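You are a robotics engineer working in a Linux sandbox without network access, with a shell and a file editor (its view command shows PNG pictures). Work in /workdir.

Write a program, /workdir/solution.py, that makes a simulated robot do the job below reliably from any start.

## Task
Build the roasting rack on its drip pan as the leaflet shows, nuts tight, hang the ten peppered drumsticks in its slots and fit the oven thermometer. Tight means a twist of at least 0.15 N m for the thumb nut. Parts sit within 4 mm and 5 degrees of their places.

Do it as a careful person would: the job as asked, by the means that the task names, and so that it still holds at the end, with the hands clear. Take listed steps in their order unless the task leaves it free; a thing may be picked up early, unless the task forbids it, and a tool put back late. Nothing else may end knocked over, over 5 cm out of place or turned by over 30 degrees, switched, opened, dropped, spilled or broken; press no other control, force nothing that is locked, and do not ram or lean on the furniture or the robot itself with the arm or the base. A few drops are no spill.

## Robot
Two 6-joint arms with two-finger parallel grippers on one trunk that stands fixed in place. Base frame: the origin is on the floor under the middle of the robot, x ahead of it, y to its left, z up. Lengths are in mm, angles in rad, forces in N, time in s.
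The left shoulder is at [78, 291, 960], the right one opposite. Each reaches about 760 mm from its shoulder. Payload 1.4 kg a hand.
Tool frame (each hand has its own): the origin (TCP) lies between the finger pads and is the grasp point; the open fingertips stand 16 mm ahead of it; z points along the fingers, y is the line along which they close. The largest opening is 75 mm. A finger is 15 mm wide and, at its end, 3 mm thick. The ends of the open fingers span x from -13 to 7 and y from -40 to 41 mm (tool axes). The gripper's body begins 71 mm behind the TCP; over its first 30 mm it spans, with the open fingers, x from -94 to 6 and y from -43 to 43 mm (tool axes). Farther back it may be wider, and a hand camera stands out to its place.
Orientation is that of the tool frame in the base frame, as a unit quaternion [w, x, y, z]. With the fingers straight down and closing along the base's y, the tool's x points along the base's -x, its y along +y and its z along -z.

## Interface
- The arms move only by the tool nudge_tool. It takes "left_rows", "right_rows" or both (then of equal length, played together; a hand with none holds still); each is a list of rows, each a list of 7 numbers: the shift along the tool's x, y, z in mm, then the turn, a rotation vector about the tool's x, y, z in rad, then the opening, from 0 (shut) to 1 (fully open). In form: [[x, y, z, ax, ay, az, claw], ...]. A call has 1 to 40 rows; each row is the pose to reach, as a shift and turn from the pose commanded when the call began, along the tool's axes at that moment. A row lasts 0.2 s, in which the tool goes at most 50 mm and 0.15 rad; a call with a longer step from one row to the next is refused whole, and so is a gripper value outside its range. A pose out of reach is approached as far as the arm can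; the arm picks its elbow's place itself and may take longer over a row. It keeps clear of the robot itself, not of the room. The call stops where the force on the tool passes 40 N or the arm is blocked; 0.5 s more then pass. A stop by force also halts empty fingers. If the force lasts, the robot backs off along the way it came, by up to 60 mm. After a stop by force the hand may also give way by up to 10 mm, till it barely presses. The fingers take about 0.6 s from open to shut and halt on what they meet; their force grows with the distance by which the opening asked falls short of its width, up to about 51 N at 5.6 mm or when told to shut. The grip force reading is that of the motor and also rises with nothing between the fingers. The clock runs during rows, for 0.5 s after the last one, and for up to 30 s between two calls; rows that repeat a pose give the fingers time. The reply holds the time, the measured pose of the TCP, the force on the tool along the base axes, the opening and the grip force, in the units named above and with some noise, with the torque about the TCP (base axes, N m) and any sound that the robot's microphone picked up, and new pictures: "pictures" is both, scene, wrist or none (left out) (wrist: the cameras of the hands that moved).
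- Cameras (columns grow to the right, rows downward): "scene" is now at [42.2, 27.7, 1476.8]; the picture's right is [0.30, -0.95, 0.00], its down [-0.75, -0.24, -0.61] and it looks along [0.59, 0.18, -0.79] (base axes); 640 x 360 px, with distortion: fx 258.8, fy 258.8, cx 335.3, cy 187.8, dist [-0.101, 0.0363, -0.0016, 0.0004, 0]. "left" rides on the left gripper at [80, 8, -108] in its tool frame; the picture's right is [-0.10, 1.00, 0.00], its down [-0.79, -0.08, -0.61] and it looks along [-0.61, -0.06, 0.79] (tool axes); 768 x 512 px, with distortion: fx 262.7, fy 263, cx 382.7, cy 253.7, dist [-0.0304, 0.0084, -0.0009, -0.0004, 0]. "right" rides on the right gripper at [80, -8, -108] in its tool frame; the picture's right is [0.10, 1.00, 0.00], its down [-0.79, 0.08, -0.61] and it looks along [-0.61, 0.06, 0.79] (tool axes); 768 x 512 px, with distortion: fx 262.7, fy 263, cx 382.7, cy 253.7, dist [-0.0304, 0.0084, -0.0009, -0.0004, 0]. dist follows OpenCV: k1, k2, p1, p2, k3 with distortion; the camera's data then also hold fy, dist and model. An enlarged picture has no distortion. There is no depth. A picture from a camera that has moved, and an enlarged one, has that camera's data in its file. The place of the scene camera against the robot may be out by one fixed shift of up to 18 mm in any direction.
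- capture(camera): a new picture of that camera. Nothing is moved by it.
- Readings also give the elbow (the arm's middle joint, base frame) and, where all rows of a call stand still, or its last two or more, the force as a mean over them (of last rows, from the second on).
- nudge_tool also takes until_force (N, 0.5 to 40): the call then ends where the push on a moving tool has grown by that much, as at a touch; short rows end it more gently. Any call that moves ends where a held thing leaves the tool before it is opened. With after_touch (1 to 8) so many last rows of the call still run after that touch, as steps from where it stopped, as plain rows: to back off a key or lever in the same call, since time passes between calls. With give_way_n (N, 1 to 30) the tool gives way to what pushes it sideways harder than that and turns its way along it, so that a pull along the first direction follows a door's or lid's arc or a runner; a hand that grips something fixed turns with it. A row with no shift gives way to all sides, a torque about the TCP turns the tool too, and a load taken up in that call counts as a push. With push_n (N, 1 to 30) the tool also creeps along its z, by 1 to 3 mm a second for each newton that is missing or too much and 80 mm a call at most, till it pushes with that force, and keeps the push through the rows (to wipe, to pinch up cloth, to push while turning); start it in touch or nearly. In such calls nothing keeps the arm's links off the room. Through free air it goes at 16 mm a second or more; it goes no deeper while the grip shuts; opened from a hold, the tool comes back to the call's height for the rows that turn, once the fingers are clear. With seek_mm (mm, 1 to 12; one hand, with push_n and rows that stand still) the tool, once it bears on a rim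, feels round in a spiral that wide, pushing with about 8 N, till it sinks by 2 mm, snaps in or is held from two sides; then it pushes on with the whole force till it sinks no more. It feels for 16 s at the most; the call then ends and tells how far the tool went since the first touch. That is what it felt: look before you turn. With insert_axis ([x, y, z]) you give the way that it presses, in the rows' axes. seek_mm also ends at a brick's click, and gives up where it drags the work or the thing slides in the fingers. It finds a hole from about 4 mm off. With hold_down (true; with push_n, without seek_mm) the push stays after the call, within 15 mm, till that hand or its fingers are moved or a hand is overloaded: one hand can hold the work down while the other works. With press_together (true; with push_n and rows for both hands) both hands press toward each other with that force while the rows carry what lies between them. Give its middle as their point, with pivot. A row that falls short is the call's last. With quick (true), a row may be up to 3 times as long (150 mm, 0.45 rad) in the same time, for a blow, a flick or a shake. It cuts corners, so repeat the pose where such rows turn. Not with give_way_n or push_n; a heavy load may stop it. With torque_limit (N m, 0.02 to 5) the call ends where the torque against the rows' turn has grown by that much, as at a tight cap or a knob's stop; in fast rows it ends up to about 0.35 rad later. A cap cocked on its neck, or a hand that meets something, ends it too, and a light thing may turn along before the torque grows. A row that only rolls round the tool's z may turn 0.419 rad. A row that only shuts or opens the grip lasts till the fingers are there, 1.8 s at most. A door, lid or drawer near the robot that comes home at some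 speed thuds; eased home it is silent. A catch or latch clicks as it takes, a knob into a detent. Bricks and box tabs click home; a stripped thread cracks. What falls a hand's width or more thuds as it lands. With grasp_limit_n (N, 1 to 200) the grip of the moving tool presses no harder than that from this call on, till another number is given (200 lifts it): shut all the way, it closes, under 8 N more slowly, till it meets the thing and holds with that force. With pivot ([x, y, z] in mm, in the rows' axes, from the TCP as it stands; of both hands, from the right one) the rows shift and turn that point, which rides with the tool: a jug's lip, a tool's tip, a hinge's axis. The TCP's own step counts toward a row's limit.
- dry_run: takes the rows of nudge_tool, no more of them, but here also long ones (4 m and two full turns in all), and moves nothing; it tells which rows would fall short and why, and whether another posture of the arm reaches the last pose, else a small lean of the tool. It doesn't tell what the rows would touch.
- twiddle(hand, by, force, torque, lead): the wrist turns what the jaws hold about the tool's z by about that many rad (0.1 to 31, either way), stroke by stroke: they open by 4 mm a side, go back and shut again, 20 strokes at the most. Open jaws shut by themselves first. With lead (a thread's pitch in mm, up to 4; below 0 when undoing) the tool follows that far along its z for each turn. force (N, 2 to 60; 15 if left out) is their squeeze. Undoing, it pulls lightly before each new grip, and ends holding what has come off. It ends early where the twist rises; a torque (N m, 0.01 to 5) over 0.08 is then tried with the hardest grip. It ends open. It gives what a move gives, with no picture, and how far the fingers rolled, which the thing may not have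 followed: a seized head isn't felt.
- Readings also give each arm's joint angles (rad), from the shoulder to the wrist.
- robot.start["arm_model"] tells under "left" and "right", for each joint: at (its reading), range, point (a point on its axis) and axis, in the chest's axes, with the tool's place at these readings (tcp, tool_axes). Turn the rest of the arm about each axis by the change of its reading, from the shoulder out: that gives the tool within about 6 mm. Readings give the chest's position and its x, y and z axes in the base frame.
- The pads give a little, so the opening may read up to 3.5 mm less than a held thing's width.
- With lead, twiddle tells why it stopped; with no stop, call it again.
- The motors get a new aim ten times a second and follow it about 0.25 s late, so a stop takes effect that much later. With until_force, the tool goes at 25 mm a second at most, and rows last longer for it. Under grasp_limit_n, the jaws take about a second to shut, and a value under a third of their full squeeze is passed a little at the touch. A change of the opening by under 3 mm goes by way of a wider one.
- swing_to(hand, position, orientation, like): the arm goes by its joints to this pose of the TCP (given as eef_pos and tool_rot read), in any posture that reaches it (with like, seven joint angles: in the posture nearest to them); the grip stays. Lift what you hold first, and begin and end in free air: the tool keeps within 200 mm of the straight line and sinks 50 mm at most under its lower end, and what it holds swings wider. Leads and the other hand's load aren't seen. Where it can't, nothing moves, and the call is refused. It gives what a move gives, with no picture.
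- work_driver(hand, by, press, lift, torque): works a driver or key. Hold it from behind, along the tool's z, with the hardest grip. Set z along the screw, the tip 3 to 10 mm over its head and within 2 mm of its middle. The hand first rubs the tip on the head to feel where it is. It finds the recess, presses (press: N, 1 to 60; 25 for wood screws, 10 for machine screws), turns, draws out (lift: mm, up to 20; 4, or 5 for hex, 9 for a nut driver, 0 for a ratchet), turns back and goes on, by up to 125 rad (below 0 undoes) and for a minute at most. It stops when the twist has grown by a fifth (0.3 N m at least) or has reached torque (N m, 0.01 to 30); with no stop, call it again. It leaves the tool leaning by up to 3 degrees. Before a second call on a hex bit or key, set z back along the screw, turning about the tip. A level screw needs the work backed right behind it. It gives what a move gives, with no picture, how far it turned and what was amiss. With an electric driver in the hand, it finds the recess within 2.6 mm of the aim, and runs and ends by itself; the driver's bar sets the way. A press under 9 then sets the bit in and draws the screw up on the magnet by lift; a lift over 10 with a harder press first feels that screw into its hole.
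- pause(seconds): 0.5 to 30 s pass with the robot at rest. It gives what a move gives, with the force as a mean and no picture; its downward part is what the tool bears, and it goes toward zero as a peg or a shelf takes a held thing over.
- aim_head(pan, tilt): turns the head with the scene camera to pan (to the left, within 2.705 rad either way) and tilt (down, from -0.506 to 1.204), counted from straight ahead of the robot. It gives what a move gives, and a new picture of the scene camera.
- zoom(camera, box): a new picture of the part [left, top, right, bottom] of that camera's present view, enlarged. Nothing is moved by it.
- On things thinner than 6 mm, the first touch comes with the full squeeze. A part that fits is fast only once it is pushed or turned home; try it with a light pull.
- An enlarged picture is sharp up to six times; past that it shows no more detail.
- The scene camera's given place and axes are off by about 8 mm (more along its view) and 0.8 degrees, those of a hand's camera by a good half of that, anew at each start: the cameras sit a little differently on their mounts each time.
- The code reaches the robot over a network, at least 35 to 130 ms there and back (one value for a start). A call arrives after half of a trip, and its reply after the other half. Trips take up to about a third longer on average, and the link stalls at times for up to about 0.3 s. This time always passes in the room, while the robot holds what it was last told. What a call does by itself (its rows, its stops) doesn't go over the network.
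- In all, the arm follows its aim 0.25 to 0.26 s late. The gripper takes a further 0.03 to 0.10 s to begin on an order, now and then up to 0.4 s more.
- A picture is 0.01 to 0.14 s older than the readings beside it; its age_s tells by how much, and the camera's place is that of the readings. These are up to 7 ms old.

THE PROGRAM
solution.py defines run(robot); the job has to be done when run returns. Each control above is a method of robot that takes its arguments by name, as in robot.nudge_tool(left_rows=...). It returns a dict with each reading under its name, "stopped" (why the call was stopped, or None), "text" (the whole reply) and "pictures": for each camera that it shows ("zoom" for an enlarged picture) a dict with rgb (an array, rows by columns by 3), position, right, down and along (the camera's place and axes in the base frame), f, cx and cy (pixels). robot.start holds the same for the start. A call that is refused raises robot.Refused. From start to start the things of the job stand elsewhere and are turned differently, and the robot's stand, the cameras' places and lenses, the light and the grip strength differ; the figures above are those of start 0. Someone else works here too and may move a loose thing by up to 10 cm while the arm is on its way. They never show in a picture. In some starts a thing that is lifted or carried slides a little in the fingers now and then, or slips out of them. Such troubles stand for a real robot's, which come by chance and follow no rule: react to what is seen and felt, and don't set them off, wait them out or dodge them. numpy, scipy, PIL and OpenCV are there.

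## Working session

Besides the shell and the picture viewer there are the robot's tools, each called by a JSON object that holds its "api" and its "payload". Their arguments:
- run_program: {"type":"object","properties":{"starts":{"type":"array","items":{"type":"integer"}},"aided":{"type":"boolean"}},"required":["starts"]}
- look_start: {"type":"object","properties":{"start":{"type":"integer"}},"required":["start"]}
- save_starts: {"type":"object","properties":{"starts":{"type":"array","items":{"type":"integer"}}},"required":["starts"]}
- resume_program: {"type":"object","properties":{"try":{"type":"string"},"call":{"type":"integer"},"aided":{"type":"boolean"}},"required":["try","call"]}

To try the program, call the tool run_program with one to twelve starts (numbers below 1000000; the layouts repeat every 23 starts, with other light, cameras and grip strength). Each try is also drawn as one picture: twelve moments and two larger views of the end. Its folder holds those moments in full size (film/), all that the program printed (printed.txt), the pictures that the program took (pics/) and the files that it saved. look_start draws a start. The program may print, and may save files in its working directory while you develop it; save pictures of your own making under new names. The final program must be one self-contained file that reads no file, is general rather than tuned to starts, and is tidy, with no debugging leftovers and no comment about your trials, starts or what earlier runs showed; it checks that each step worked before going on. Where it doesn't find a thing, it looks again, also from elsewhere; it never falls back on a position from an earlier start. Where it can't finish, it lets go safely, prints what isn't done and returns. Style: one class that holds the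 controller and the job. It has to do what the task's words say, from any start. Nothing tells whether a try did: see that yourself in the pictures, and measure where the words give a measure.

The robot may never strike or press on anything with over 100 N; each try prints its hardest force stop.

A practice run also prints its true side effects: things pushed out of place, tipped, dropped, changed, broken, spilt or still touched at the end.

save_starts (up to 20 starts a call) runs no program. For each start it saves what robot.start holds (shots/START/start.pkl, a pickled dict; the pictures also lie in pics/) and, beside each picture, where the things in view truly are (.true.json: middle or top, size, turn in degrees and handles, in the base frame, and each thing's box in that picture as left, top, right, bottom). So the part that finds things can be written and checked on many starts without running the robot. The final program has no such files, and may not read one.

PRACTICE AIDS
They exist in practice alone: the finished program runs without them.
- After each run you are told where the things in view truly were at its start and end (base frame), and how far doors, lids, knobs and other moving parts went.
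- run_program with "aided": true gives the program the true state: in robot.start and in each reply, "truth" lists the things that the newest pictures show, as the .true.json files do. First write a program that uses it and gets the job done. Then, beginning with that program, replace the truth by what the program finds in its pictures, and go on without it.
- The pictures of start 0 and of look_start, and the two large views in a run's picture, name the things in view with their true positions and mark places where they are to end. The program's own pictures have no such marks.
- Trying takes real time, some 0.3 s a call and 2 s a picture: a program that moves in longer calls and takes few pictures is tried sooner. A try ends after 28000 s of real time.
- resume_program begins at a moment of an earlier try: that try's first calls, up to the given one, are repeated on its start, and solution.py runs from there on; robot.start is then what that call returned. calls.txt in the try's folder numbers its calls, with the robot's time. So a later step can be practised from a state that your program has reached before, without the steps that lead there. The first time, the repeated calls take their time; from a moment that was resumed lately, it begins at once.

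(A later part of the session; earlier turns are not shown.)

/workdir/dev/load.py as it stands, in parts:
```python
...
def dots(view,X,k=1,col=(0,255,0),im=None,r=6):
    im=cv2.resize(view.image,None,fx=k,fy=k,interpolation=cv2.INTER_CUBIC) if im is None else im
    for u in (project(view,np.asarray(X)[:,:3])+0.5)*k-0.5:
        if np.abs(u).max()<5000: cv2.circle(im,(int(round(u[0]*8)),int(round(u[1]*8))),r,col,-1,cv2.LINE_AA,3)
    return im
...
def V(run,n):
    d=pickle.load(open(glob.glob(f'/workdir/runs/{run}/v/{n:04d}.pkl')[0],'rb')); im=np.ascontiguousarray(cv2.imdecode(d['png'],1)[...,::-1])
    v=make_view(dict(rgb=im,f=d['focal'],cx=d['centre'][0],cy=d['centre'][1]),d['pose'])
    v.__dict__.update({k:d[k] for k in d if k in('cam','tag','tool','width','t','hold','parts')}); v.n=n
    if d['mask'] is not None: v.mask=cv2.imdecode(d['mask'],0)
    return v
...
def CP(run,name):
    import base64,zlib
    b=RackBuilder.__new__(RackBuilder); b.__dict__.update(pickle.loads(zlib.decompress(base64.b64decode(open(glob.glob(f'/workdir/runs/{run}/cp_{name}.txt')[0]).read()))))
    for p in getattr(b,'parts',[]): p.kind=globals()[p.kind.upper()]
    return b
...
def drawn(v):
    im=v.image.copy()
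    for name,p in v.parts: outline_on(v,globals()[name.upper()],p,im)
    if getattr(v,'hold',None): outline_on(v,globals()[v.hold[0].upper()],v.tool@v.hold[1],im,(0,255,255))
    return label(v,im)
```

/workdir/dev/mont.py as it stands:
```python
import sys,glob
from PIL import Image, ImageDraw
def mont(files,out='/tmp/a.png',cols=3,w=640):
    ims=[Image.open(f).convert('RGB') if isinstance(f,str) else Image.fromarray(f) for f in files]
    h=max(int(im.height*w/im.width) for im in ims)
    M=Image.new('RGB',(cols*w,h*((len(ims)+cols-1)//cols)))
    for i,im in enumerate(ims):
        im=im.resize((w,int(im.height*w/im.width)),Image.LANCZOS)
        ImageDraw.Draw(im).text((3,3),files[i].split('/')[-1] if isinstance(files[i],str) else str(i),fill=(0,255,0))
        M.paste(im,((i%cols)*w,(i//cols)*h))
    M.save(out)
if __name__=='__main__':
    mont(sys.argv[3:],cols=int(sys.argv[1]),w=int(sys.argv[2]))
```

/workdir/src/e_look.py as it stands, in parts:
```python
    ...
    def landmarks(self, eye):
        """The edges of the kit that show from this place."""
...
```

{"api": "run_program", "payload": {"starts": [1,10,5,7,3,4,6,9,12], "aided": true}}

```text
start 1: the program ran to its end; ended at 136 s after 79 calls; force stops 0; side effects: none; picture: runs/010_start1/film.png
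truly, at the start (base frame, mm): rack leg middle [405.0, -305.0, 833.0], turned -90.0 degrees; rack leg middle [405.0, -370.0, 833.0], turned -90.0 degrees; rack leg middle [470.0, -305.0, 833.0], turned -90.0 degrees; rack leg middle [470.0, -370.0, 833.0], turned -90.0 degrees; slotted plate middle [440.0, 395.0, 777.0], turned -90.0 degrees; chicken drumstick middle [299.0, 231.0, 766.0], turned 94.0 degrees; chicken drumstick middle [374.0, 231.0, 766.0], turned 87.0 degrees; chicken drumstick middle [438.0, 231.0, 766.0], turned 92.0 degrees; chicken drumstick middle [512.0, 231.0, 766.0], turned 86.0 degrees; chicken drumstick middle [575.0, 231.0, 766.0], turned 93.0 degrees; chicken drumstick middle [300.0, -171.0, 766.0], turned -92.0 degrees; chicken drumstick middle [374.0, -171.0, 766.0], turned -86.0 degrees; chicken drumstick middle [437.0, -171.0, 766.0], turned -93.0 degrees; chicken drumstick middle [512.0, -171.0, 766.0], turned -87.0 degrees; chicken drumstick middle [575.0, -171.0, 766.0], turned -94.0 degrees; oven thermometer middle [609.0, -346.0, 762.0], turned 93.0 degrees
truly, at the end (base frame, mm): rack leg middle [583.0, 75.0, 837.0], turned 1.0 degrees; rack leg middle [405.0, -370.0, 833.0], turned -90.0 degrees; rack leg middle [470.0, -305.0, 833.0], turned -90.0 degrees; rack leg middle [470.0, -370.0, 833.0], turned -90.0 degrees; slotted plate middle [440.0, 395.0, 777.0], turned -90.0 degrees; chicken drumstick middle [299.0, 231.0, 766.0], turned 94.0 degrees; chicken drumstick middle [374.0, 231.0, 766.0], turned 87.0 degrees; chicken drumstick middle [438.0, 231.0, 766.0], turned 92.0 degrees; chicken drumstick middle [512.0, 231.0, 766.0], turned 86.0 degrees; chicken drumstick middle [575.0, 231.0, 766.0], turned 93.0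 degrees; chicken drumstick middle [300.0, -171.0, 766.0], turned -92.0 degrees; chicken drumstick middle [374.0, -171.0, 766.0], turned -86.0 degrees; chicken drumstick middle [437.0, -171.0, 766.0], turned -93.0 degrees; chicken drumstick middle [512.0, -171.0, 766.0], turned -87.0 degrees; chicken drumstick middle [575.0, -171.0, 766.0], turned -94.0 degrees; oven thermometer middle [609.0, -346.0, 762.0], turned 93.0 degrees
lution.py", line 1471, in close_look
    r=RackBuilder.close_look(s,hand,part); s.say('  close',r,s.desc(part.kind,part.pose)); return r
  File "solution.py", line 1171, in close_look
    raise Trouble("a %s is no longer where it was" % kind.name)
<run_path>.Trouble: a leg is no longer where it was

start 10: the program ran to its end; ended at 171 s after 94 calls; force stops 0; side effects: rs leg0 is still touched; picture: runs/010_start10/film.png
truly, at the start (base frame, mm): rack leg middle [455.0, -355.0, 833.0], turned -90.0 degrees; rack leg middle [455.0, -420.0, 833.0], turned -90.0 degrees; rack leg middle [520.0, -355.0, 833.0], turned -90.0 degrees; rack leg middle [520.0, -420.0, 833.0], turned -90.0 degrees; slotted plate middle [490.0, 345.0, 777.0], turned -90.0 degrees; chicken drumstick middle [349.0, 181.0, 766.0], turned 94.0 degrees; chicken drumstick middle [424.0, 181.0, 766.0], turned 87.0 degrees; chicken drumstick middle [488.0, 181.0, 766.0], turned 92.0 degrees; chicken drumstick middle [562.0, 181.0, 766.0], turned 86.0 degrees; chicken drumstick middle [625.0, 181.0, 766.0], turned 93.0 degrees; chicken drumstick middle [350.0, -221.0, 766.0], turned -92.0 degrees; chicken drumstick middle [424.0, -221.0, 766.0], turned -86.0 degrees; chicken drumstick middle [487.0, -221.0, 766.0], turned -93.0 degrees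; chicken drumstick middle [562.0, -221.0, 766.0], turned -87.0 degrees; chicken drumstick middle [625.0, -221.0, 766.0], turned -94.0 degrees; oven thermometer middle [781.0, -470.0, 780.0], turned 154.0 degrees
truly, at the end (base frame, mm): rack leg middle [635.0, 22.0, 868.0], turned -89.0 degrees; rack leg middle [455.0, -420.0, 833.0], turned -90.0 degrees; rack leg middle [520.0, -355.0, 833.0], turned -90.0 degrees; rack leg middle [520.0, -420.0, 833.0], turned -90.0 degrees; slotted plate middle [490.0, 345.0, 777.0], turned -90.0 degrees; chicken drumstick middle [349.0, 181.0, 766.0], turned 94.0 degrees; chicken drumstick middle [424.0, 181.0, 766.0], turned 87.0 degrees; chicken drumstick middle [488.0, 181.0, 766.0], turned 92.0 degrees; chicken drumstick middle [562.0, 181.0, 766.0], turned 86.0 degrees; chicken drumstick middle [625.0, 181.0, 766.0], turned 93.0 degrees; chicken drumstick middle [350.0, -221.0, 766.0], turned -92.0 degrees; chicken drumstick middle [424.0, -221.0, 766.0], turned -86.0 degrees; chicken drumstick middle [487.0, -221.0, 766.0], turned -93.0 degrees; chicken drumstick middle [562.0, -221.0, 766.0], turned -87.0 degrees; chicken drumstick middle [625.0, -221.0, 766.0], turned -94.0 degrees; oven thermometer middle [781.0, -470.0, 780.0], turned 154.0 degrees
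ne 1408, in fit_leg
    self.mate(hand, goal, tool, SOCKET_TOP - PAN_FLOOR)
    ~~~~~~~~~^^^^^^^^^^^^^^^^^^^^^^^^^^^^^^^^^^^^^^^^^^
  File "solution.py", line 1344, in mate
    raise Trouble("a %s does not go into its place" % arm.part.kind.name)
<run_path>.Trouble: a leg does not go into its place

start 5: the program ran to its end; ended at 225 s after 116 calls; force stops 0; side effects: rs leg1 is still touched; picture: runs/010_start5/film.png
truly, at the start (base frame, mm): rack leg middle [455.0, -205.0, 833.0], turned -90.0 degrees; rack leg middle [455.0, -270.0, 833.0], turned -90.0 degrees; rack leg middle [520.0, -205.0, 833.0], turned -90.0 degrees; rack leg middle [520.0, -270.0, 833.0], turned -90.0 degrees; slotted plate middle [490.0, 495.0, 777.0], turned -90.0 degrees; chicken drumstick middle [349.0, 331.0, 766.0], turned 94.0 degrees; chicken drumstick middle [424.0, 331.0, 766.0], turned 87.0 degrees; chicken drumstick middle [488.0, 331.0, 766.0], turned 92.0 degrees; chicken drumstick middle [562.0, 331.0, 766.0], turned 86.0 degrees; chicken drumstick middle [625.0, 331.0, 766.0], turned 93.0 degrees; chicken drumstick middle [350.0, -71.0, 766.0], turned -92.0 degrees; chicken drumstick middle [424.0, -71.0, 766.0], turned -86.0 degrees; chicken drumstick middle [487.0, -71.0, 766.0], turned -93.0 degrees; chicken drumstick middle [562.0, -71.0, 766.0], turned -87.0 degrees; chicken drumstick middle [625.0, -71.0, 766.0], turned -94.0 degrees; oven thermometer middle [289.0, -444.0, 780.0], turned 160.0 degrees
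truly, at the end (base frame, mm): rack leg middle [705.0, 156.0, 746.0], turned 101.0 degrees; rack leg middle [636.0, 80.0, 863.0], turned -91.0 degrees; rack leg middle [520.0, -205.0, 833.0], turned -90.0 degrees; rack leg middle [520.0, -270.0, 833.0], turned -90.0 degrees; slotted plate middle [490.0, 495.0, 777.0], turned -90.0 degrees; chicken drumstick middle [349.0, 331.0, 766.0], turned 94.0 degrees; chicken drumstick middle [424.0, 331.0, 766.0], turned 87.0 degrees; chicken drumstick middle [488.0, 331.0, 766.0], turned 92.0 degrees; chicken drumstick middle [562.0, 331.0, 766.0], turned 86.0 degrees; chicken drumstick middle [625.0, 331.0, 766.0], turned 93.0 degrees; chicken drumstick middle [350.0, -71.0, 766.0], turned -92.0 degrees; chicken drumstick middle [424.0, -71.0, 766.0], turned -86.0 degrees; chicken drumstick middle [487.0, -71.0, 766.0], turned -93.0 degrees; chicken drumstick middle [562.0, -71.0, 766.0], turned -87.0 degrees; chicken drumstick middle [625.0, -71.0, 766.0], turned -94.0 degrees; oven thermometer middle [289.0, -444.0, 780.0], turned 160.0 degrees
pth + 10) * UP), step=6, learn=False)
    ~~~~~~~~~~^^^^^^^^^^^^^^^^^^^^^^^^^^^^^^^^^^^^^^^^^^^^^^^^^^^^^^^^^^^^^^^^^^^^^^^^^^^^^^^^^^^^^^^^^
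  File "solution.py", line 885, in slide
    raise Trouble("a line leaves the %s arm's reach" % hand)
<run_path>.Trouble: a line leaves the right arm's reach

start 7: the program ran to its end; ended at 196 s after 107 calls; force stops 0; side effects: rs leg0 is still touched; picture: runs/010_start7/film.png
truly, at the start (base frame, mm): rack leg middle [355.0, -205.0, 833.0], turned -90.0 degrees; rack leg middle [355.0, -270.0, 833.0], turned -90.0 degrees; rack leg middle [420.0, -205.0, 833.0], turned -90.0 degrees; rack leg middle [420.0, -270.0, 833.0], turned -90.0 degrees; slotted plate middle [390.0, 495.0, 777.0], turned -90.0 degrees; chicken drumstick middle [248.0, 331.0, 766.0], turned 94.0 degrees; chicken drumstick middle [323.0, 331.0, 766.0], turned 87.0 degrees; chicken drumstick middle [388.0, 331.0, 766.0], turned 92.0 degrees; chicken drumstick middle [462.0, 331.0, 766.0], turned 86.0 degrees; chicken drumstick middle [525.0, 331.0, 766.0], turned 93.0 degrees; chicken drumstick middle [250.0, -71.0, 766.0], turned -92.0 degrees; chicken drumstick middle [324.0, -71.0, 766.0], turned -86.0 degrees; chicken drumstick middle [387.0, -71.0, 766.0], turned -93.0 degrees; chicken drumstick middle [462.0, -71.0, 766.0], turned -87.0 degrees; chicken drumstick middle [525.0, -71.0, 766.0], turned -94.0 degrees; oven thermometer middle [269.0, -222.0, 772.0], turned 85.0 degrees
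truly, at the end (base frame, mm): rack leg middle [545.0, 171.0, 886.0], turned 2.0 degrees; rack leg middle [355.0, -270.0, 833.0], turned -90.0 degrees; rack leg middle [420.0, -205.0, 833.0], turned -90.0 degrees; rack leg middle [420.0, -270.0, 833.0], turned -90.0 degrees; slotted plate middle [390.0, 495.0, 777.0], turned -90.0 degrees; chicken drumstick middle [248.0, 331.0, 766.0], turned 94.0 degrees; chicken drumstick middle [323.0, 331.0, 766.0], turned 87.0 degrees; chicken drumstick middle [388.0, 331.0, 766.0], turned 92.0 degrees; chicken drumstick middle [462.0, 331.0, 766.0], turned 86.0 degrees; chicken drumstick middle [525.0, 331.0, 766.0], turned 93.0 degrees; chicken drumstick middle [250.0, -71.0, 766.0], turned -92.0 degrees; chicken drumstick middle [324.0, -71.0, 766.0], turned -86.0 degrees; chicken drumstick middle [387.0, -71.0, 766.0], turned -93.0 degrees; chicken drumstick middle [462.0, -71.0, 766.0], turned -87.0 degrees; chicken drumstick middle [525.0, -71.0, 766.0], turned -94.0 degrees; oven thermometer middle [270.0, -218.0, 772.0], turned 85.0 degrees
ne 1408, in fit_leg
    self.mate(hand, goal, tool, SOCKET_TOP - PAN_FLOOR)
    ~~~~~~~~~^^^^^^^^^^^^^^^^^^^^^^^^^^^^^^^^^^^^^^^^^^
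  File "solution.py", line 1344, in mate
    raise Trouble("a %s does not go into its place" % arm.part.kind.name)
<run_path>.Trouble: a leg does not go into its place

start 3: the program ran to its end; ended at 92 s after 45 calls; force stops 0; side effects: none; picture: runs/010_start3/film.png
truly, at the start (base frame, mm): rack leg middle [405.0, -305.0, 833.0], turned -90.0 degrees; rack leg middle [405.0, -370.0, 833.0], turned -90.0 degrees; rack leg middle [470.0, -305.0, 833.0], turned -90.0 degrees; rack leg middle [470.0, -370.0, 833.0], turned -90.0 degrees; slotted plate middle [440.0, 395.0, 777.0], turned -90.0 degrees; chicken drumstick middle [299.0, 231.0, 766.0], turned 94.0 degrees; chicken drumstick middle [374.0, 231.0, 766.0], turned 87.0 degrees; chicken drumstick middle [438.0, 231.0, 766.0], turned 92.0 degrees; chicken drumstick middle [512.0, 231.0, 766.0], turned 86.0 degrees; chicken drumstick middle [575.0, 231.0, 766.0], turned 93.0 degrees; chicken drumstick middle [300.0, -171.0, 766.0], turned -92.0 degrees; chicken drumstick middle [374.0, -171.0, 766.0], turned -86.0 degrees; chicken drumstick middle [437.0, -171.0, 766.0], turned -93.0 degrees; chicken drumstick middle [512.0, -171.0, 766.0], turned -87.0 degrees; chicken drumstick middle [575.0, -171.0, 766.0], turned -94.0 degrees; oven thermometer middle [619.0, -311.0, 758.0], turned 84.0 degrees
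truly, at the end (base frame, mm): rack leg middle [405.0, -305.0, 833.0], turned -90.0 degrees; rack leg middle [405.0, -370.0, 833.0], turned -90.0 degrees; rack leg middle [470.0, -305.0, 833.0], turned -90.0 degrees; rack leg middle [470.0, -370.0, 833.0], turned -90.0 degrees; slotted plate middle [440.0, 395.0, 777.0], turned -90.0 degrees; chicken drumstick middle [299.0, 231.0, 766.0], turned 94.0 degrees; chicken drumstick middle [374.0, 231.0, 766.0], turned 87.0 degrees; chicken drumstick middle [438.0, 231.0, 766.0], turned 92.0 degrees; chicken drumstick middle [512.0, 231.0, 766.0], turned 86.0 degrees; chicken drumstick middle [575.0, 231.0, 766.0], turned 93.0 degrees; chicken drumstick middle [300.0, -171.0, 766.0], turned -92.0 degrees; chicken drumstick middle [374.0, -171.0, 766.0], turned -86.0 degrees; chicken drumstick middle [437.0, -171.0, 766.0], turned -93.0 degrees; chicken drumstick middle [512.0, -171.0, 766.0], turned -87.0 degrees; chicken drumstick middle [575.0, -171.0, 766.0], turned -94.0 degrees; oven thermometer middle [619.0, -311.0, 758.0], turned 84.0 degrees
                   ~~~~~~~~~~~~~~~~~~~~~~~~~~~~^^^^^^^^^^^^^
           ~~~~~~~~~~~~^^
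Refused: it found no way there; nothing moved

start 4: the program ran to its end; ended at 123 s after 68 calls; force stops 0; side effects: none; picture: runs/010_start4/film.png
truly, at the start (base frame, mm): rack leg middle [405.0, -255.0, 833.0], turned -90.0 degrees; rack leg middle [405.0, -320.0, 833.0], turned -90.0 degrees; rack leg middle [470.0, -255.0, 833.0], turned -90.0 degrees; rack leg middle [470.0, -320.0, 833.0], turned -90.0 degrees; slotted plate middle [440.0, 445.0, 777.0], turned -90.0 degrees; chicken drumstick middle [299.0, 281.0, 766.0], turned 94.0 degrees; chicken drumstick middle [374.0, 281.0, 766.0], turned 87.0 degrees; chicken drumstick middle [438.0, 281.0, 766.0], turned 92.0 degrees; chicken drumstick middle [512.0, 281.0, 766.0], turned 86.0 degrees; chicken drumstick middle [575.0, 281.0, 766.0], turned 93.0 degrees; chicken drumstick middle [300.0, -121.0, 766.0], turned -92.0 degrees; chicken drumstick middle [374.0, -121.0, 766.0], turned -86.0 degrees; chicken drumstick middle [437.0, -121.0, 766.0], turned -93.0 degrees; chicken drumstick middle [512.0, -121.0, 766.0], turned -87.0 degrees; chicken drumstick middle [575.0, -121.0, 766.0], turned -94.0 degrees; oven thermometer middle [530.0, -255.0, 772.0], turned -51.0 degrees
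truly, at the end (base frame, mm): rack leg middle [405.0, -255.0, 833.0], turned -90.0 degrees; rack leg middle [405.0, -320.0, 833.0], turned -90.0 degrees; rack leg middle [470.0, -255.0, 833.0], turned -90.0 degrees; rack leg middle [470.0, -320.0, 833.0], turned -90.0 degrees; slotted plate middle [440.0, 445.0, 777.0], turned -90.0 degrees; chicken drumstick middle [299.0, 281.0, 766.0], turned 94.0 degrees; chicken drumstick middle [374.0, 281.0, 766.0], turned 87.0 degrees; chicken drumstick middle [438.0, 281.0, 766.0], turned 92.0 degrees; chicken drumstick middle [512.0, 281.0, 766.0], turned 86.0 degrees; chicken drumstick middle [575.0, 281.0, 766.0], turned 93.0 degrees; chicken drumstick middle [300.0, -121.0, 766.0], turned -92.0 degrees; chicken drumstick middle [374.0, -121.0, 766.0], turned -86.0 degrees; chicken drumstick middle [437.0, -121.0, 766.0], turned -93.0 degrees; chicken drumstick middle [512.0, -121.0, 766.0], turned -87.0 degrees; chicken drumstick middle [575.0, -121.0, 766.0], turned -94.0 degrees; oven thermometer middle [530.0, -255.0, 772.0], turned -51.0 degrees

  File "solution.py", line 1368, in get_ready
    self.calibrate(hand)
    ~~~~~~~~~~~~~~^^^^^^
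  File "solution.py", line 1082, in calibrate
    raise Trouble("the %s hand's camera could not be matched to the kit" % hand)
<run_path>.Trouble: the right hand's camera could not be matched to the kit

start 6: the program ran to its end; ended at 91 s after 47 calls; force stops 0; side effects: none; picture: runs/010_start6/film.png
truly, at the start (base frame, mm): rack leg middle [355.0, -305.0, 833.0], turned -90.0 degrees; rack leg middle [355.0, -370.0, 833.0], turned -90.0 degrees; rack leg middle [420.0, -305.0, 833.0], turned -90.0 degrees; rack leg middle [420.0, -370.0, 833.0], turned -90.0 degrees; slotted plate middle [390.0, 395.0, 777.0], turned -90.0 degrees; chicken drumstick middle [249.0, 231.0, 766.0], turned 94.0 degrees; chicken drumstick middle [324.0, 231.0, 766.0], turned 87.0 degrees; chicken drumstick middle [388.0, 231.0, 766.0], turned 92.0 degrees; chicken drumstick middle [462.0, 231.0, 766.0], turned 86.0 degrees; chicken drumstick middle [525.0, 231.0, 766.0], turned 93.0 degrees; chicken drumstick middle [250.0, -171.0, 766.0], turned -92.0 degrees; chicken drumstick middle [324.0, -171.0, 766.0], turned -86.0 degrees; chicken drumstick middle [387.0, -171.0, 766.0], turned -93.0 degrees; chicken drumstick middle [462.0, -171.0, 766.0], turned -87.0 degrees; chicken drumstick middle [525.0, -171.0, 766.0], turned -94.0 degrees; oven thermometer middle [541.0, -346.0, 772.0], turned 150.0 degrees
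truly, at the end (base frame, mm): rack leg middle [355.0, -305.0, 833.0], turned -90.0 degrees; rack leg middle [355.0, -370.0, 833.0], turned -90.0 degrees; rack leg middle [420.0, -305.0, 833.0], turned -90.0 degrees; rack leg middle [420.0, -370.0, 833.0], turned -90.0 degrees; slotted plate middle [390.0, 395.0, 777.0], turned -90.0 degrees; chicken drumstick middle [249.0, 231.0, 766.0], turned 94.0 degrees; chicken drumstick middle [324.0, 231.0, 766.0], turned 87.0 degrees; chicken drumstick middle [388.0, 231.0, 766.0], turned 92.0 degrees; chicken drumstick middle [462.0, 231.0, 766.0], turned 86.0 degrees; chicken drumstick middle [525.0, 231.0, 766.0], turned 93.0 degrees; chicken drumstick middle [250.0, -171.0, 766.0], turned -92.0 degrees; chicken drumstick middle [324.0, -171.0, 766.0], turned -86.0 degrees; chicken drumstick middle [387.0, -171.0, 766.0], turned -93.0 degrees; chicken drumstick middle [462.0, -171.0, 766.0], turned -87.0 degrees; chicken drumstick middle [525.0, -171.0, 766.0], turned -94.0 degrees; oven thermometer middle [541.0, -346.0, 772.0], turned 150.0 degrees
^
  File "solution.py", line 1368, in get_ready
    self.calibrate(hand)
    ~~~~~~~~~~~~~~^^^^^^
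  File "solution.py", line 1082, in calibrate
    raise Trouble("the %s hand's camera could not be matched to the kit" % hand)
<run_path>.Trouble: the left hand's camera could not be matched to the kit

start 9: the program ran to its end; ended at 90 s after 54 calls; force stops 0; side effects: none; picture: runs/010_start9/film.png
truly, at the start (base frame, mm): rack leg middle [455.0, -305.0, 833.0], turned -90.0 degrees; rack leg middle [455.0, -370.0, 833.0], turned -90.0 degrees; rack leg middle [520.0, -305.0, 833.0], turned -90.0 degrees; rack leg middle [520.0, -370.0, 833.0], turned -90.0 degrees; slotted plate middle [490.0, 395.0, 777.0], turned -90.0 degrees; chicken drumstick middle [349.0, 231.0, 766.0], turned 94.0 degrees; chicken drumstick middle [424.0, 231.0, 766.0], turned 87.0 degrees; chicken drumstick middle [488.0, 231.0, 766.0], turned 92.0 degrees; chicken drumstick middle [562.0, 231.0, 766.0], turned 86.0 degrees; chicken drumstick middle [625.0, 231.0, 766.0], turned 93.0 degrees; chicken drumstick middle [350.0, -171.0, 766.0], turned -92.0 degrees; chicken drumstick middle [424.0, -171.0, 766.0], turned -86.0 degrees; chicken drumstick middle [487.0, -171.0, 766.0], turned -93.0 degrees; chicken drumstick middle [562.0, -171.0, 766.0], turned -87.0 degrees; chicken drumstick middle [625.0, -171.0, 766.0], turned -94.0 degrees; oven thermometer middle [657.0, -372.0, 758.0], turned -72.0 degrees
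truly, at the end (base frame, mm): rack leg middle [455.0, -305.0, 833.0], turned -90.0 degrees; rack leg middle [455.0, -370.0, 833.0], turned -90.0 degrees; rack leg middle [520.0, -305.0, 833.0], turned -90.0 degrees; rack leg middle [520.0, -370.0, 833.0], turned -90.0 degrees; slotted plate middle [490.0, 395.0, 777.0], turned -90.0 degrees; chicken drumstick middle [349.0, 231.0, 766.0], turned 94.0 degrees; chicken drumstick middle [424.0, 231.0, 766.0], turned 87.0 degrees; chicken drumstick middle [488.0, 231.0, 766.0], turned 92.0 degrees; chicken drumstick middle [562.0, 231.0, 766.0], turned 86.0 degrees; chicken drumstick middle [625.0, 231.0, 766.0], turned 93.0 degrees; chicken drumstick middle [350.0, -171.0, 766.0], turned -92.0 degrees; chicken drumstick middle [424.0, -171.0, 766.0], turned -86.0 degrees; chicken drumstick middle [487.0, -171.0, 766.0], turned -93.0 degrees; chicken drumstick middle [562.0, -171.0, 766.0], turned -87.0 degrees; chicken drumstick middle [625.0, -171.0, 766.0], turned -94.0 degrees; oven thermometer middle [657.0, -372.0, 758.0], turned -72.0 degrees
~~~~~^^^^^^^^^^^^^^^^^^^^^^^^^^^^^^^^
  File "solution.py", line 1557, in drum_test
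    s.pick_up(part,move,force); s.say('FORCE',force,'w',a.grip_width)
                                                        ^^^^^^^^^^^^
AttributeError: 'types.SimpleNamespace' object has no attribute 'grip_width'

start 12: the program ran to its end; ended at 173 s after 109 calls; force stops 0; side effects: rs drum5 broken; rs drum6 broken; picture: runs/010_start12/film.png
truly, at the start (base frame, mm): rack leg middle [455.0, -405.0, 833.0], turned -90.0 degrees; rack leg middle [455.0, -470.0, 833.0], turned -90.0 degrees; rack leg middle [520.0, -405.0, 833.0], turned -90.0 degrees; rack leg middle [520.0, -470.0, 833.0], turned -90.0 degrees; slotted plate middle [490.0, 295.0, 777.0], turned -90.0 degrees; chicken drumstick middle [349.0, 131.0, 766.0], turned 94.0 degrees; chicken drumstick middle [424.0, 131.0, 766.0], turned 87.0 degrees; chicken drumstick middle [488.0, 131.0, 766.0], turned 92.0 degrees; chicken drumstick middle [562.0, 131.0, 766.0], turned 86.0 degrees; chicken drumstick middle [625.0, 131.0, 766.0], turned 93.0 degrees; chicken drumstick middle [350.0, -271.0, 766.0], turned -92.0 degrees; chicken drumstick middle [424.0, -271.0, 766.0], turned -86.0 degrees; chicken drumstick middle [487.0, -271.0, 766.0], turned -93.0 degrees; chicken drumstick middle [562.0, -271.0, 766.0], turned -87.0 degrees; chicken drumstick middle [625.0, -271.0, 766.0], turned -94.0 degrees; oven thermometer middle [326.0, -383.0, 772.0], turned 160.0 degrees
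truly, at the end (base frame, mm): rack leg middle [455.0, -405.0, 833.0], turned -90.0 degrees; rack leg middle [455.0, -470.0, 833.0], turned -90.0 degrees; rack leg middle [520.0, -405.0, 833.0], turned -90.0 degrees; rack leg middle [520.0, -470.0, 833.0], turned -90.0 degrees; slotted plate middle [490.0, 295.0, 777.0], turned -90.0 degrees; chicken drumstick middle [349.0, 131.0, 766.0], turned 94.0 degrees; chicken drumstick middle [424.0, 131.0, 766.0], turned 87.0 degrees; chicken drumstick middle [488.0, 131.0, 766.0], turned 92.0 degrees; chicken drumstick middle [562.0, 131.0, 766.0], turned 86.0 degrees; chicken drumstick middle [625.0, 131.0, 766.0], turned 93.0 degrees; chicken drumstick middle [354.0, -257.0, 766.0], turned -94.0 degrees; chicken drumstick middle [421.0, -254.0, 766.0], turned -88.0 degrees; chicken drumstick middle [487.0, -271.0, 766.0], turned -93.0 degrees; chicken drumstick middle [562.0, -271.0, 766.0], turned -87.0 degrees; chicken drumstick middle [625.0, -271.0, 766.0], turned -94.0 degrees; oven thermometer middle [330.0, -385.0, 772.0], turned 160.0 degrees
```

```bash
cd /workdir/runs; for s in 12 10; do echo == $s; grep -v '^  File\|^    \|Traceback' 010_start$s/log.txt | cut -c1-230 | tail -n +16; done
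```

```text
== 12
[36 75s]   look right 129 0.83 [3.1 1.6 1.2] [ 0.2  0.1 -0.1]
[38 79s]   look right 65 0.90 [ 0.4 -0.1 -0.7] [-0.2 -0.2  0.1]
[40 81s]   look right 89 0.82 [-0.6  0.6  0. ] [0.2 0.1 0.1]
[40 81s]   look right 319 0.91 [ 1.7 -1.1  1.4] [-0.1  0.1 -0.3]
[41 86s] site [487.7 -60.9   0. ] D1
[42 87s] CHECKPOINT ready 42
[44 91s]   look right 93 0.84 [-0.2 -0.5  1.2] [ 0.2  0.  -0.3]
[47 94s]   look right 76 0.68 [0.8 0.7 0.3] [ 0.1 -0.   0.3]
[50 98s]   look right 66 0.72 [0.7 0.3 0.2] [ 0.1 -0.1 -0.1]
[53 102s]   look right 94 0.90 [-0.4 -0.2  1. ] [ 0.3 -0.  -0.2]
[56 105s]   look right 58 0.72 [0.3 1.2 0.5] [ 0.4 -0.2  0.1]
[59 110s]   look right UNMATCHED
[60 110s] PICK right drumstick [-139.9 -233.4  768.4] t93 y88 h 8 q [ 13.  25. 126.  24. -19. -75.] -> [-138. -153.  764.] t92 [ 13.  25. 126.  24. -19. -75.] 0.0
[62 116s]   look right 64 0.65 [ 0.3 -0.3 -0.2] [-0.1 -0.1  0. ]
[63 116s]   close True [-141.7 -230.   767.9] t94 y87
[65 120s]   settle right 0 0.92
[67 123s]   picked True right [-137.7 -145.4  803.7] lead [  4. -12. -14.   6.   5.   6.] F [-0.5 -0.6 -2.8] T [ 7. -6.  1.] w 26.6
[67 123s] FORCE 4 w 26.6
[68 123s] lift36 right [-137.7 -145.4  803.7] lead [  4. -12. -14.   6.   5.   6.] F [-0.5 -0.6 -2.8] T [ 7. -6.  1.] w 26.6
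[68 123s]      ([-138.2, -207.8, 781.0], 87.0, 72)
[70 125s] lift right [-138.3 -161.5  843.1] lead [ -6. -11. -18.  12. -13. -12.] F [ 0.4  0.9 -3.6] T [-7. -7. -5.] w 26.6
[70 125s]      ([-138.2, -210.8, 800.0], 87.0, 48)
[72 127s] lift right [-138.7 -194.7  876.9] lead [ -2. -13. -17.   9. -17.  -2.] F [-0.8  1.5 -3.7] T [-11.  -2.  -4.] w 26.6
[72 127s]      ([-137.2, -211.8, 815.0], 87.0, 10)
[74 130s] lift right [-138.8 -225.   916.7] lead [ -5. -14. -14.   8. -14.  -8.] F [ 2.9  1.7 -2.5] T [-10.  -7.  -9.] w 26.6
[74 130s]      ([-137.3, -240.8, 855.0], 87.0, 8)
[76 132s] rest right [-138.5 -225.6  917.1] lead [ -5. -13. -13.   7. -16.  -8.] F [ 0.4  1.  -3.3] T [-5. -1. -4.] w 26.6
[76 132s]      ([-136.3, -240.8, 855.0], 87.0, 8)
[80 134s] hard right [-138.7 -225.7  919.1] lead [ -2.  -7. -12.   4.  -9.  -5.] F [ 1.   0.7 -2.6] T [-7.  3. -2.] w 20.5
[80 134s]      ([-136.3, -239.8, 857.0], 87.0, 7)
[84 143s] PICK right drumstick [ -62.6 -232.8  768.4] t92 y95 h 8 q [ 10.  37. 106.  36. -20. -84.] -> [ -69. -153.  765.] t92 [ 10.  37. 106.  36. -20. -84.] 0.0
[86 145s]   look right 47 0.71 [0.3 0.8 0.4] [ 0.1 -0.1  0.3]
[87 145s]   close True [ -63.9 -231.4  768.2] t95 y93
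[90 149s]   settle right 1 1.20
[92 153s]   picked True right [ -69.9 -146.6  802.9] lead [  6. -17. -11.   6.   9.  -3.] F [ 5.1  0.8 -4.5] T [ 7. -3. -7.] w 25.5
[92 153s] FORCE 10 w 25.5
[93 153s] lift36 right [ -69.9 -146.6  802.9] lead [  6. -17. -11.   6.   9.  -3.] F [ 5.1  0.8 -4.5] T [ 7. -3. -7.] w 25.5
[93 153s]      ([-65.2, -208.0, 781.0], 95.0, 73)
[95 155s] lift right [ -70.8 -159.9  841.1] lead [ -7. -20. -11.   9.  -9. -11.] F [ 0.3  0.4 -4.2] T [ -8. -10.  -3.] w 25.5
[95 155s]      ([-66.2, -210.0, 799.0], 95.0, 49)
[97 157s] lift right [ -71.  -189.4  874.2] lead [ -4. -23. -10.   7.  -7.  -7.] F [-3.4  0.9 -3. ] T [-3. -4. -5.] w 25.5
[97 157s]      ([-68.2, -219.0, 817.0], 94.0, 24)
[99 160s] lift right [ -71.9 -219.9  911.8] lead [ -5. -17. -22.  17.   8.  -6.] F [-0.5  0.4 -4.4] T [ 6. -2. -5.] w 25.5
[99 160s]      ([-69.3, -249.0, 854.0], 94.0, 24)
[101 162s] rest right [ -71.6 -220.   912. ] lead [ -4. -18. -20.  16.   8.  -6.] F [-1.   0.8 -3.8] T [ 5. -3. -2.] w 25.5
[101 162s]      ([-68.3, -249.0, 855.0], 94.0, 23)
[105 164s] hard right [ -70.9 -221.9  914.3] lead [ -1. -18. -10.   7.  10.  -3.] F [-2.   0.3 -2.4] T [ 3. -5. -6.] w 21.7
[105 164s]      ([-67.3, -250.0, 856.0], 94.0, 23)
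[109 173s] END real 372 cpu 31
== 10
[36 73s]   look right 62 0.87 [0.6 0.7 3.4] [ 0.  -0.2  0.2]
[38 76s]   look right 95 0.79 [ 0.9  0.1 -1. ] [-0.1 -0.3 -0.2]
[40 79s]   look right 105 0.85 [0.1 0.2 1. ] [ 0.2 -0.2  0.1]
[40 79s]   look right 384 0.91 [-0.2 -3.7  2.1] [-0.1  0.3 -0.4]
[41 84s] site [485.  -27.7   0. ] L
[42 85s] CHECKPOINT ready 42
[42 85s] PICK right leg [ -33.8 -335.3  897.8] t3 y134 h 115.0 q [-13.   6. 151. -38. -12.  -9.] -> [143.  45. 754.] t0 [36. 56. 63.  6. 31. 20.] 2.0
[44 90s]   look right 35 0.67 [-1.8  0.   0.7] [ 0.3  0.1 -0. ]
[45 90s]   close True [ -40.9 -334.6  900.1] t3 y13
[45 90s]   picked False right [ -67.1 -336.8  911.8] lead [  6.  -2.  12. -28.   6.  -7.] F [ 2.8 -2.8 -0.2] T [10.  6.  1.] w 28.3
[45 90s] PICK right leg [ -40.9 -334.6  900.1] t3 y13 h 115.0 q [-11.   3. 149. -29.  -5.  -4.] -> [143.  45. 754.] t0 [36. 57. 63.  6. 31. 20.] 1.9
[47 92s]   look right 36 0.64 [ 1.5  1.4 -1. ] [ 0.1 -0.1  0.1]
[48 92s]   close True [ -39.2 -333.3  899.1] t1 y26
[52 98s]   settle right 2 1.39
[54 100s]   picked True right [ -48.9 -332.6  899.6] lead [ -4. -15. -20.   9.  -7.   8.] F [-0.3  1.3 -4.6] T [ -5. -10.  -3.] w 11.3
[56 104s]   look right UNMATCHED
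[57 104s]   hold 52 0.76 [-1.   0.8  1.8] [-0.3 -0.6  0.2]
[59 107s]   settle right 1 0.93
[60 109s]   lower -0.8 [146.5  47.9 778.3] F [4.5 2.9 4.2]
[61 116s]   stir [150.   47.5 778.1] F [-10.9  -7.1  -0.3]
[63 117s]   look right UNMATCHED
[64 117s]   hold 51 0.76 [-0.  -0.2  0.1] [ 0.   0.1 -0.1]
[69 122s]   settle right 4 2.98
[70 124s]   lower -0.9 [147.2  48.4 778.2] F [-0.4 -0.7  2.6]
[71 131s]   stir [145.7  47.9 778.9] F [ 4.3  3.3 -2.3]
[73 132s]   look right UNMATCHED
[74 132s]   hold 49 0.72 [ 0.1 -0.1 -0.4] [ 0.   0.3 -0. ]
[75 134s]   settle right 0 0.87
[76 135s]   lower -0.9 [146.6  47.2 778.2] F [-0.9  0.3  2. ]
[77 142s]   stir [148.2  48.8 778.9] F [-1.4 -1.3  0.7]
[79 143s]   look right UNMATCHED
[80 143s]   hold 49 0.73 [ 0.1 -0.1 -0.3] [ 0.   0.3 -0.1]
[85 150s]   settle right 4 1.52
[86 151s]   lower -0.4 [148.4  49.2 778.7] F [4.1 3.9 3.6]
[87 158s]   stir [148.5  48.9 779.1] F [ 8.9  6.9 -0.6]
[89 159s]   look right UNMATCHED
[90 159s]   hold 46 0.69 [-0.3 -0.   0.1] [0.  0.1 0. ]
[91 161s]   settle right 0 0.94
[92 163s]   lower -0.5 [147.9  48.1 778.6] F [3.  2.9 4. ]
[93 170s]   stir [150.6  47.6 778.7] F [-11.7  -8.7  -0.4]
<run_path>.Trouble: a leg does not go into its place

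[94 171s] END real 414 cpu 31
```

```bash
cd /workdir/runs; for s in 3 4 6; do echo == $s; grep -v '^  File\|^    \|Traceback\|stock' 010_start$s/log.txt | cut -c1-200 ; done; grep END 010*/log.txt
```

```text
== 3
[15 36s]   look left 100 0.84 [ 4.3 -9.7 -1.6] [ 0.3 -2.3 -2.2]
[17 38s]   look left 124 0.90 [-2.4 -0.5  0.5] [ 0.3  0.4 -0.2]
[19 43s]   look left 142 0.84 [3.3 1.3 0.5] [ 0.1 -0.   0. ]
[21 46s]   look left 77 0.92 [ 0.8 -0.6 -2.5] [ 0.  -0.1 -0.2]
[23 50s]   look left 79 0.87 [ 0.8 -0.   1.3] [ 0.1 -0.3  0.2]
[25 53s]   look left 103 0.84 [-0.2 -0.4  0. ] [-0.2  0.  -0.1]
[25 53s]   look left 376 0.90 [0.3 1.2 2.1] [ 0.1 -0.1 -0.1]
[29 63s]   look right 86 0.80 [ 7.6  0.  -3.8] [ 0.1 -1.7  2.4]
[31 66s]   look right 103 0.82 [-3.6 -1.2  0.6] [0.1 0.2 0.2]
[33 71s]   look right 111 0.79 [1.4 2.1 0.2] [ 0.2 -0.1  0. ]
[35 74s]   look right 64 0.86 [ 0.8  0.5 -0. ] [-0.1 -0.3  0.3]
[37 78s]   look right 86 0.74 [ 0.  -0.4  0.9] [-0.3 -0.1 -0.1]
[39 81s]   look right 108 0.87 [-0.5 -0.6  0.6] [-0.  -0.1  0.1]
[39 81s]   look right 377 0.90 [-1.6 -1.8  2.6] [-0.1 -0.3  0.3]
[40 86s] site [441.1  23.7   0. ] N0
[41 87s] CHECKPOINT ready 41
[42 92s]   ! nudge_tool None ["right hand out of reach, approached as far as the arm can: row 18 (row 18: the arm would meet the robot's body; short by 10.0 mm and 0.052 rad)"]
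[43 92s]   look right UNMATCHED
Refused: it found no way there; nothing moved

[44 92s] END real 182 cpu 26
== 4
[18 36s]   look left 89 0.63 [33.6  6.4 -9.8] [-3.2 -1.   2.9]
[20 39s]   look left UNMATCHED
[22 43s]   look left 90 0.53 [-0.9 -3.7  0.1] [ 0.  -0.2  0. ]
[24 47s]   look left UNMATCHED
[26 51s]   look left 63 0.56 [-0.6 -0.4 -0.9] [-0.4  0.4 -0. ]
[28 52s]   look left 97 0.92 [-1.6 12.5  5.7] [-2.4 -0.6  2.2]
[30 55s]   look left 100 0.78 [-1.6 -0.1 -1.3] [-0.  -0.8  0.5]
[32 58s]   look left 121 0.83 [-1.7 -2.8  0.4] [-0.3  0.1 -0.2]
[34 62s]   look left 141 0.85 [ 4.8 -1.9 -2.2] [0.1 0.4 0.1]
[36 66s]   look left 73 0.87 [ 0.1  0.7 -0.4] [ 0.2 -0.1 -0. ]
[36 66s]   look left 326 0.93 [-0.7  1.8  1.6] [ 0.   0.1 -0.1]
[40 76s]   look right 65 0.65 [ 36.7  26.4 -15.6] [-0.4 -2.1  3.3]
[42 79s]   look right UNMATCHED
[44 83s]   look right 89 0.62 [ 0.1 -1.7  0.5] [-0.1 -0.  -0. ]
[46 87s]   look right UNMATCHED
[48 90s]   look right 70 0.58 [-2.1 -0.9  2.1] [0.6 0.3 0.5]
[50 92s]   look right 73 0.65 [ 33.8  18.3 -12.2] [ 0.8 -3.2  2.8]
[52 95s]   look right UNMATCHED
[54 100s]   look right 72 0.53 [-1.  -8.2  0.5] [-1.6  0.9 -0. ]
[56 104s]   look right 44 0.58 [-3.7  4.  -5.7] [0.4 0.6 0.8]
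[58 107s]   look right 58 0.59 [37.2 -1.5 -6.7] [ 1.2 -0.5  3.2]
[60 111s]   look right 73 0.62 [ 0.  -4.   0.4] [-0.1  0.3 -0.2]
[62 114s]   look right 65 0.57 [ 5.1 -0.7 -0.6] [-0.2 -0.3 -0.2]
[64 116s]   look right UNMATCHED
[66 120s]   look right 87 0.63 [1.4 2.  0.8] [-0.1  0.4  0.2]
[68 123s]   look right UNMATCHED
<run_path>.Trouble: the right hand's camera could not be matched to the kit

[68 123s] END real 240 cpu 38
== 6
[15 37s]   look left 94 0.63 [  3.9  13.  -13.1] [-1.7 -0.3 -0.4]
[17 40s]   look left UNMATCHED
[19 44s]   look left UNMATCHED
[21 48s]   look left UNMATCHED
[23 51s]   look left 81 0.68 [0.8 5.1 1.3] [-0.3  0.6 -0. ]
[25 53s]   look left 67 0.51 [ 1.5 15.1 -3. ] [-1.5 -0.4 -0.2]
[27 56s]   look left UNMATCHED
[29 58s]   look left UNMATCHED
[31 63s]   look left 153 0.77 [-17.2 -15.7   6.5] [-0.2  1.8 -1.4]
[33 66s]   look left UNMATCHED
[35 71s]   look left UNMATCHED
[37 73s]   look left UNMATCHED
[39 76s]   look left 71 0.54 [-0.9 15.5 -2.7] [-1.5 -0.8  0.1]
[41 79s]   look left UNMATCHED
[43 82s]   look left 73 0.53 [-0.1 -0.8  0.7] [ 0.5  0.7 -0.4]
[45 87s]   look left 102 0.51 [-6.  -2.6  4.6] [ 0.2 -0.  -0.7]
[47 91s]   look left UNMATCHED
<run_path>.Trouble: the left hand's camera could not be matched to the kit

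[47 91s] END real 191 cpu 34
010_start1/log.txt:[79 136s] END real 279 cpu 32
010_start10/log.txt:[94 171s] END real 414 cpu 31
010_start12/log.txt:[109 173s] END real 372 cpu 31
010_start3/log.txt:[44 92s] END real 182 cpu 26
010_start4/log.txt:[68 123s] END real 240 cpu 38
010_start5/log.txt:[116 225s] END real 554 cpu 39
010_start6/log.txt:[47 91s] END real 191 cpu 34
010_start7/log.txt:[107 196s] END real 451 cpu 28
010_start9/log.txt:[54 90s] END real 179 cpu 22
```

```bash
cd /workdir/dev; cat > t25.py <<'E'
from load import *
def lm(run,n,cp='ready'):
    v=V(run,n)
    try: b=CP(run,cp)
    except Exception: b=CP('010_start1','ready')
    b.parts=[Record(kind=globals()[k.upper()],pose=p,fitted=False) for k,p in v.parts]
    im=drawn(v); dots(v,b.landmarks(v.pose[:3,3]),1,(255,255,0),im,8)
    if v.mask is not None: im[cv2.Canny(v.mask,10,20)>0]=(255,0,255)
    return im
if __name__=='__main__':
    ims=[lm('*'+a.split(':')[0],int(n)) for a in sys.argv[3:] for n in a.split(':')[1].split(',')]
    mont(ims,cols=int(sys.argv[1]),w=int(sys.argv[2]))
E
python t25.py 3 600 010_start10:44,45,48,56,57,63 010_start6:15,17 010_start4:40
```

```text
(no output)
```

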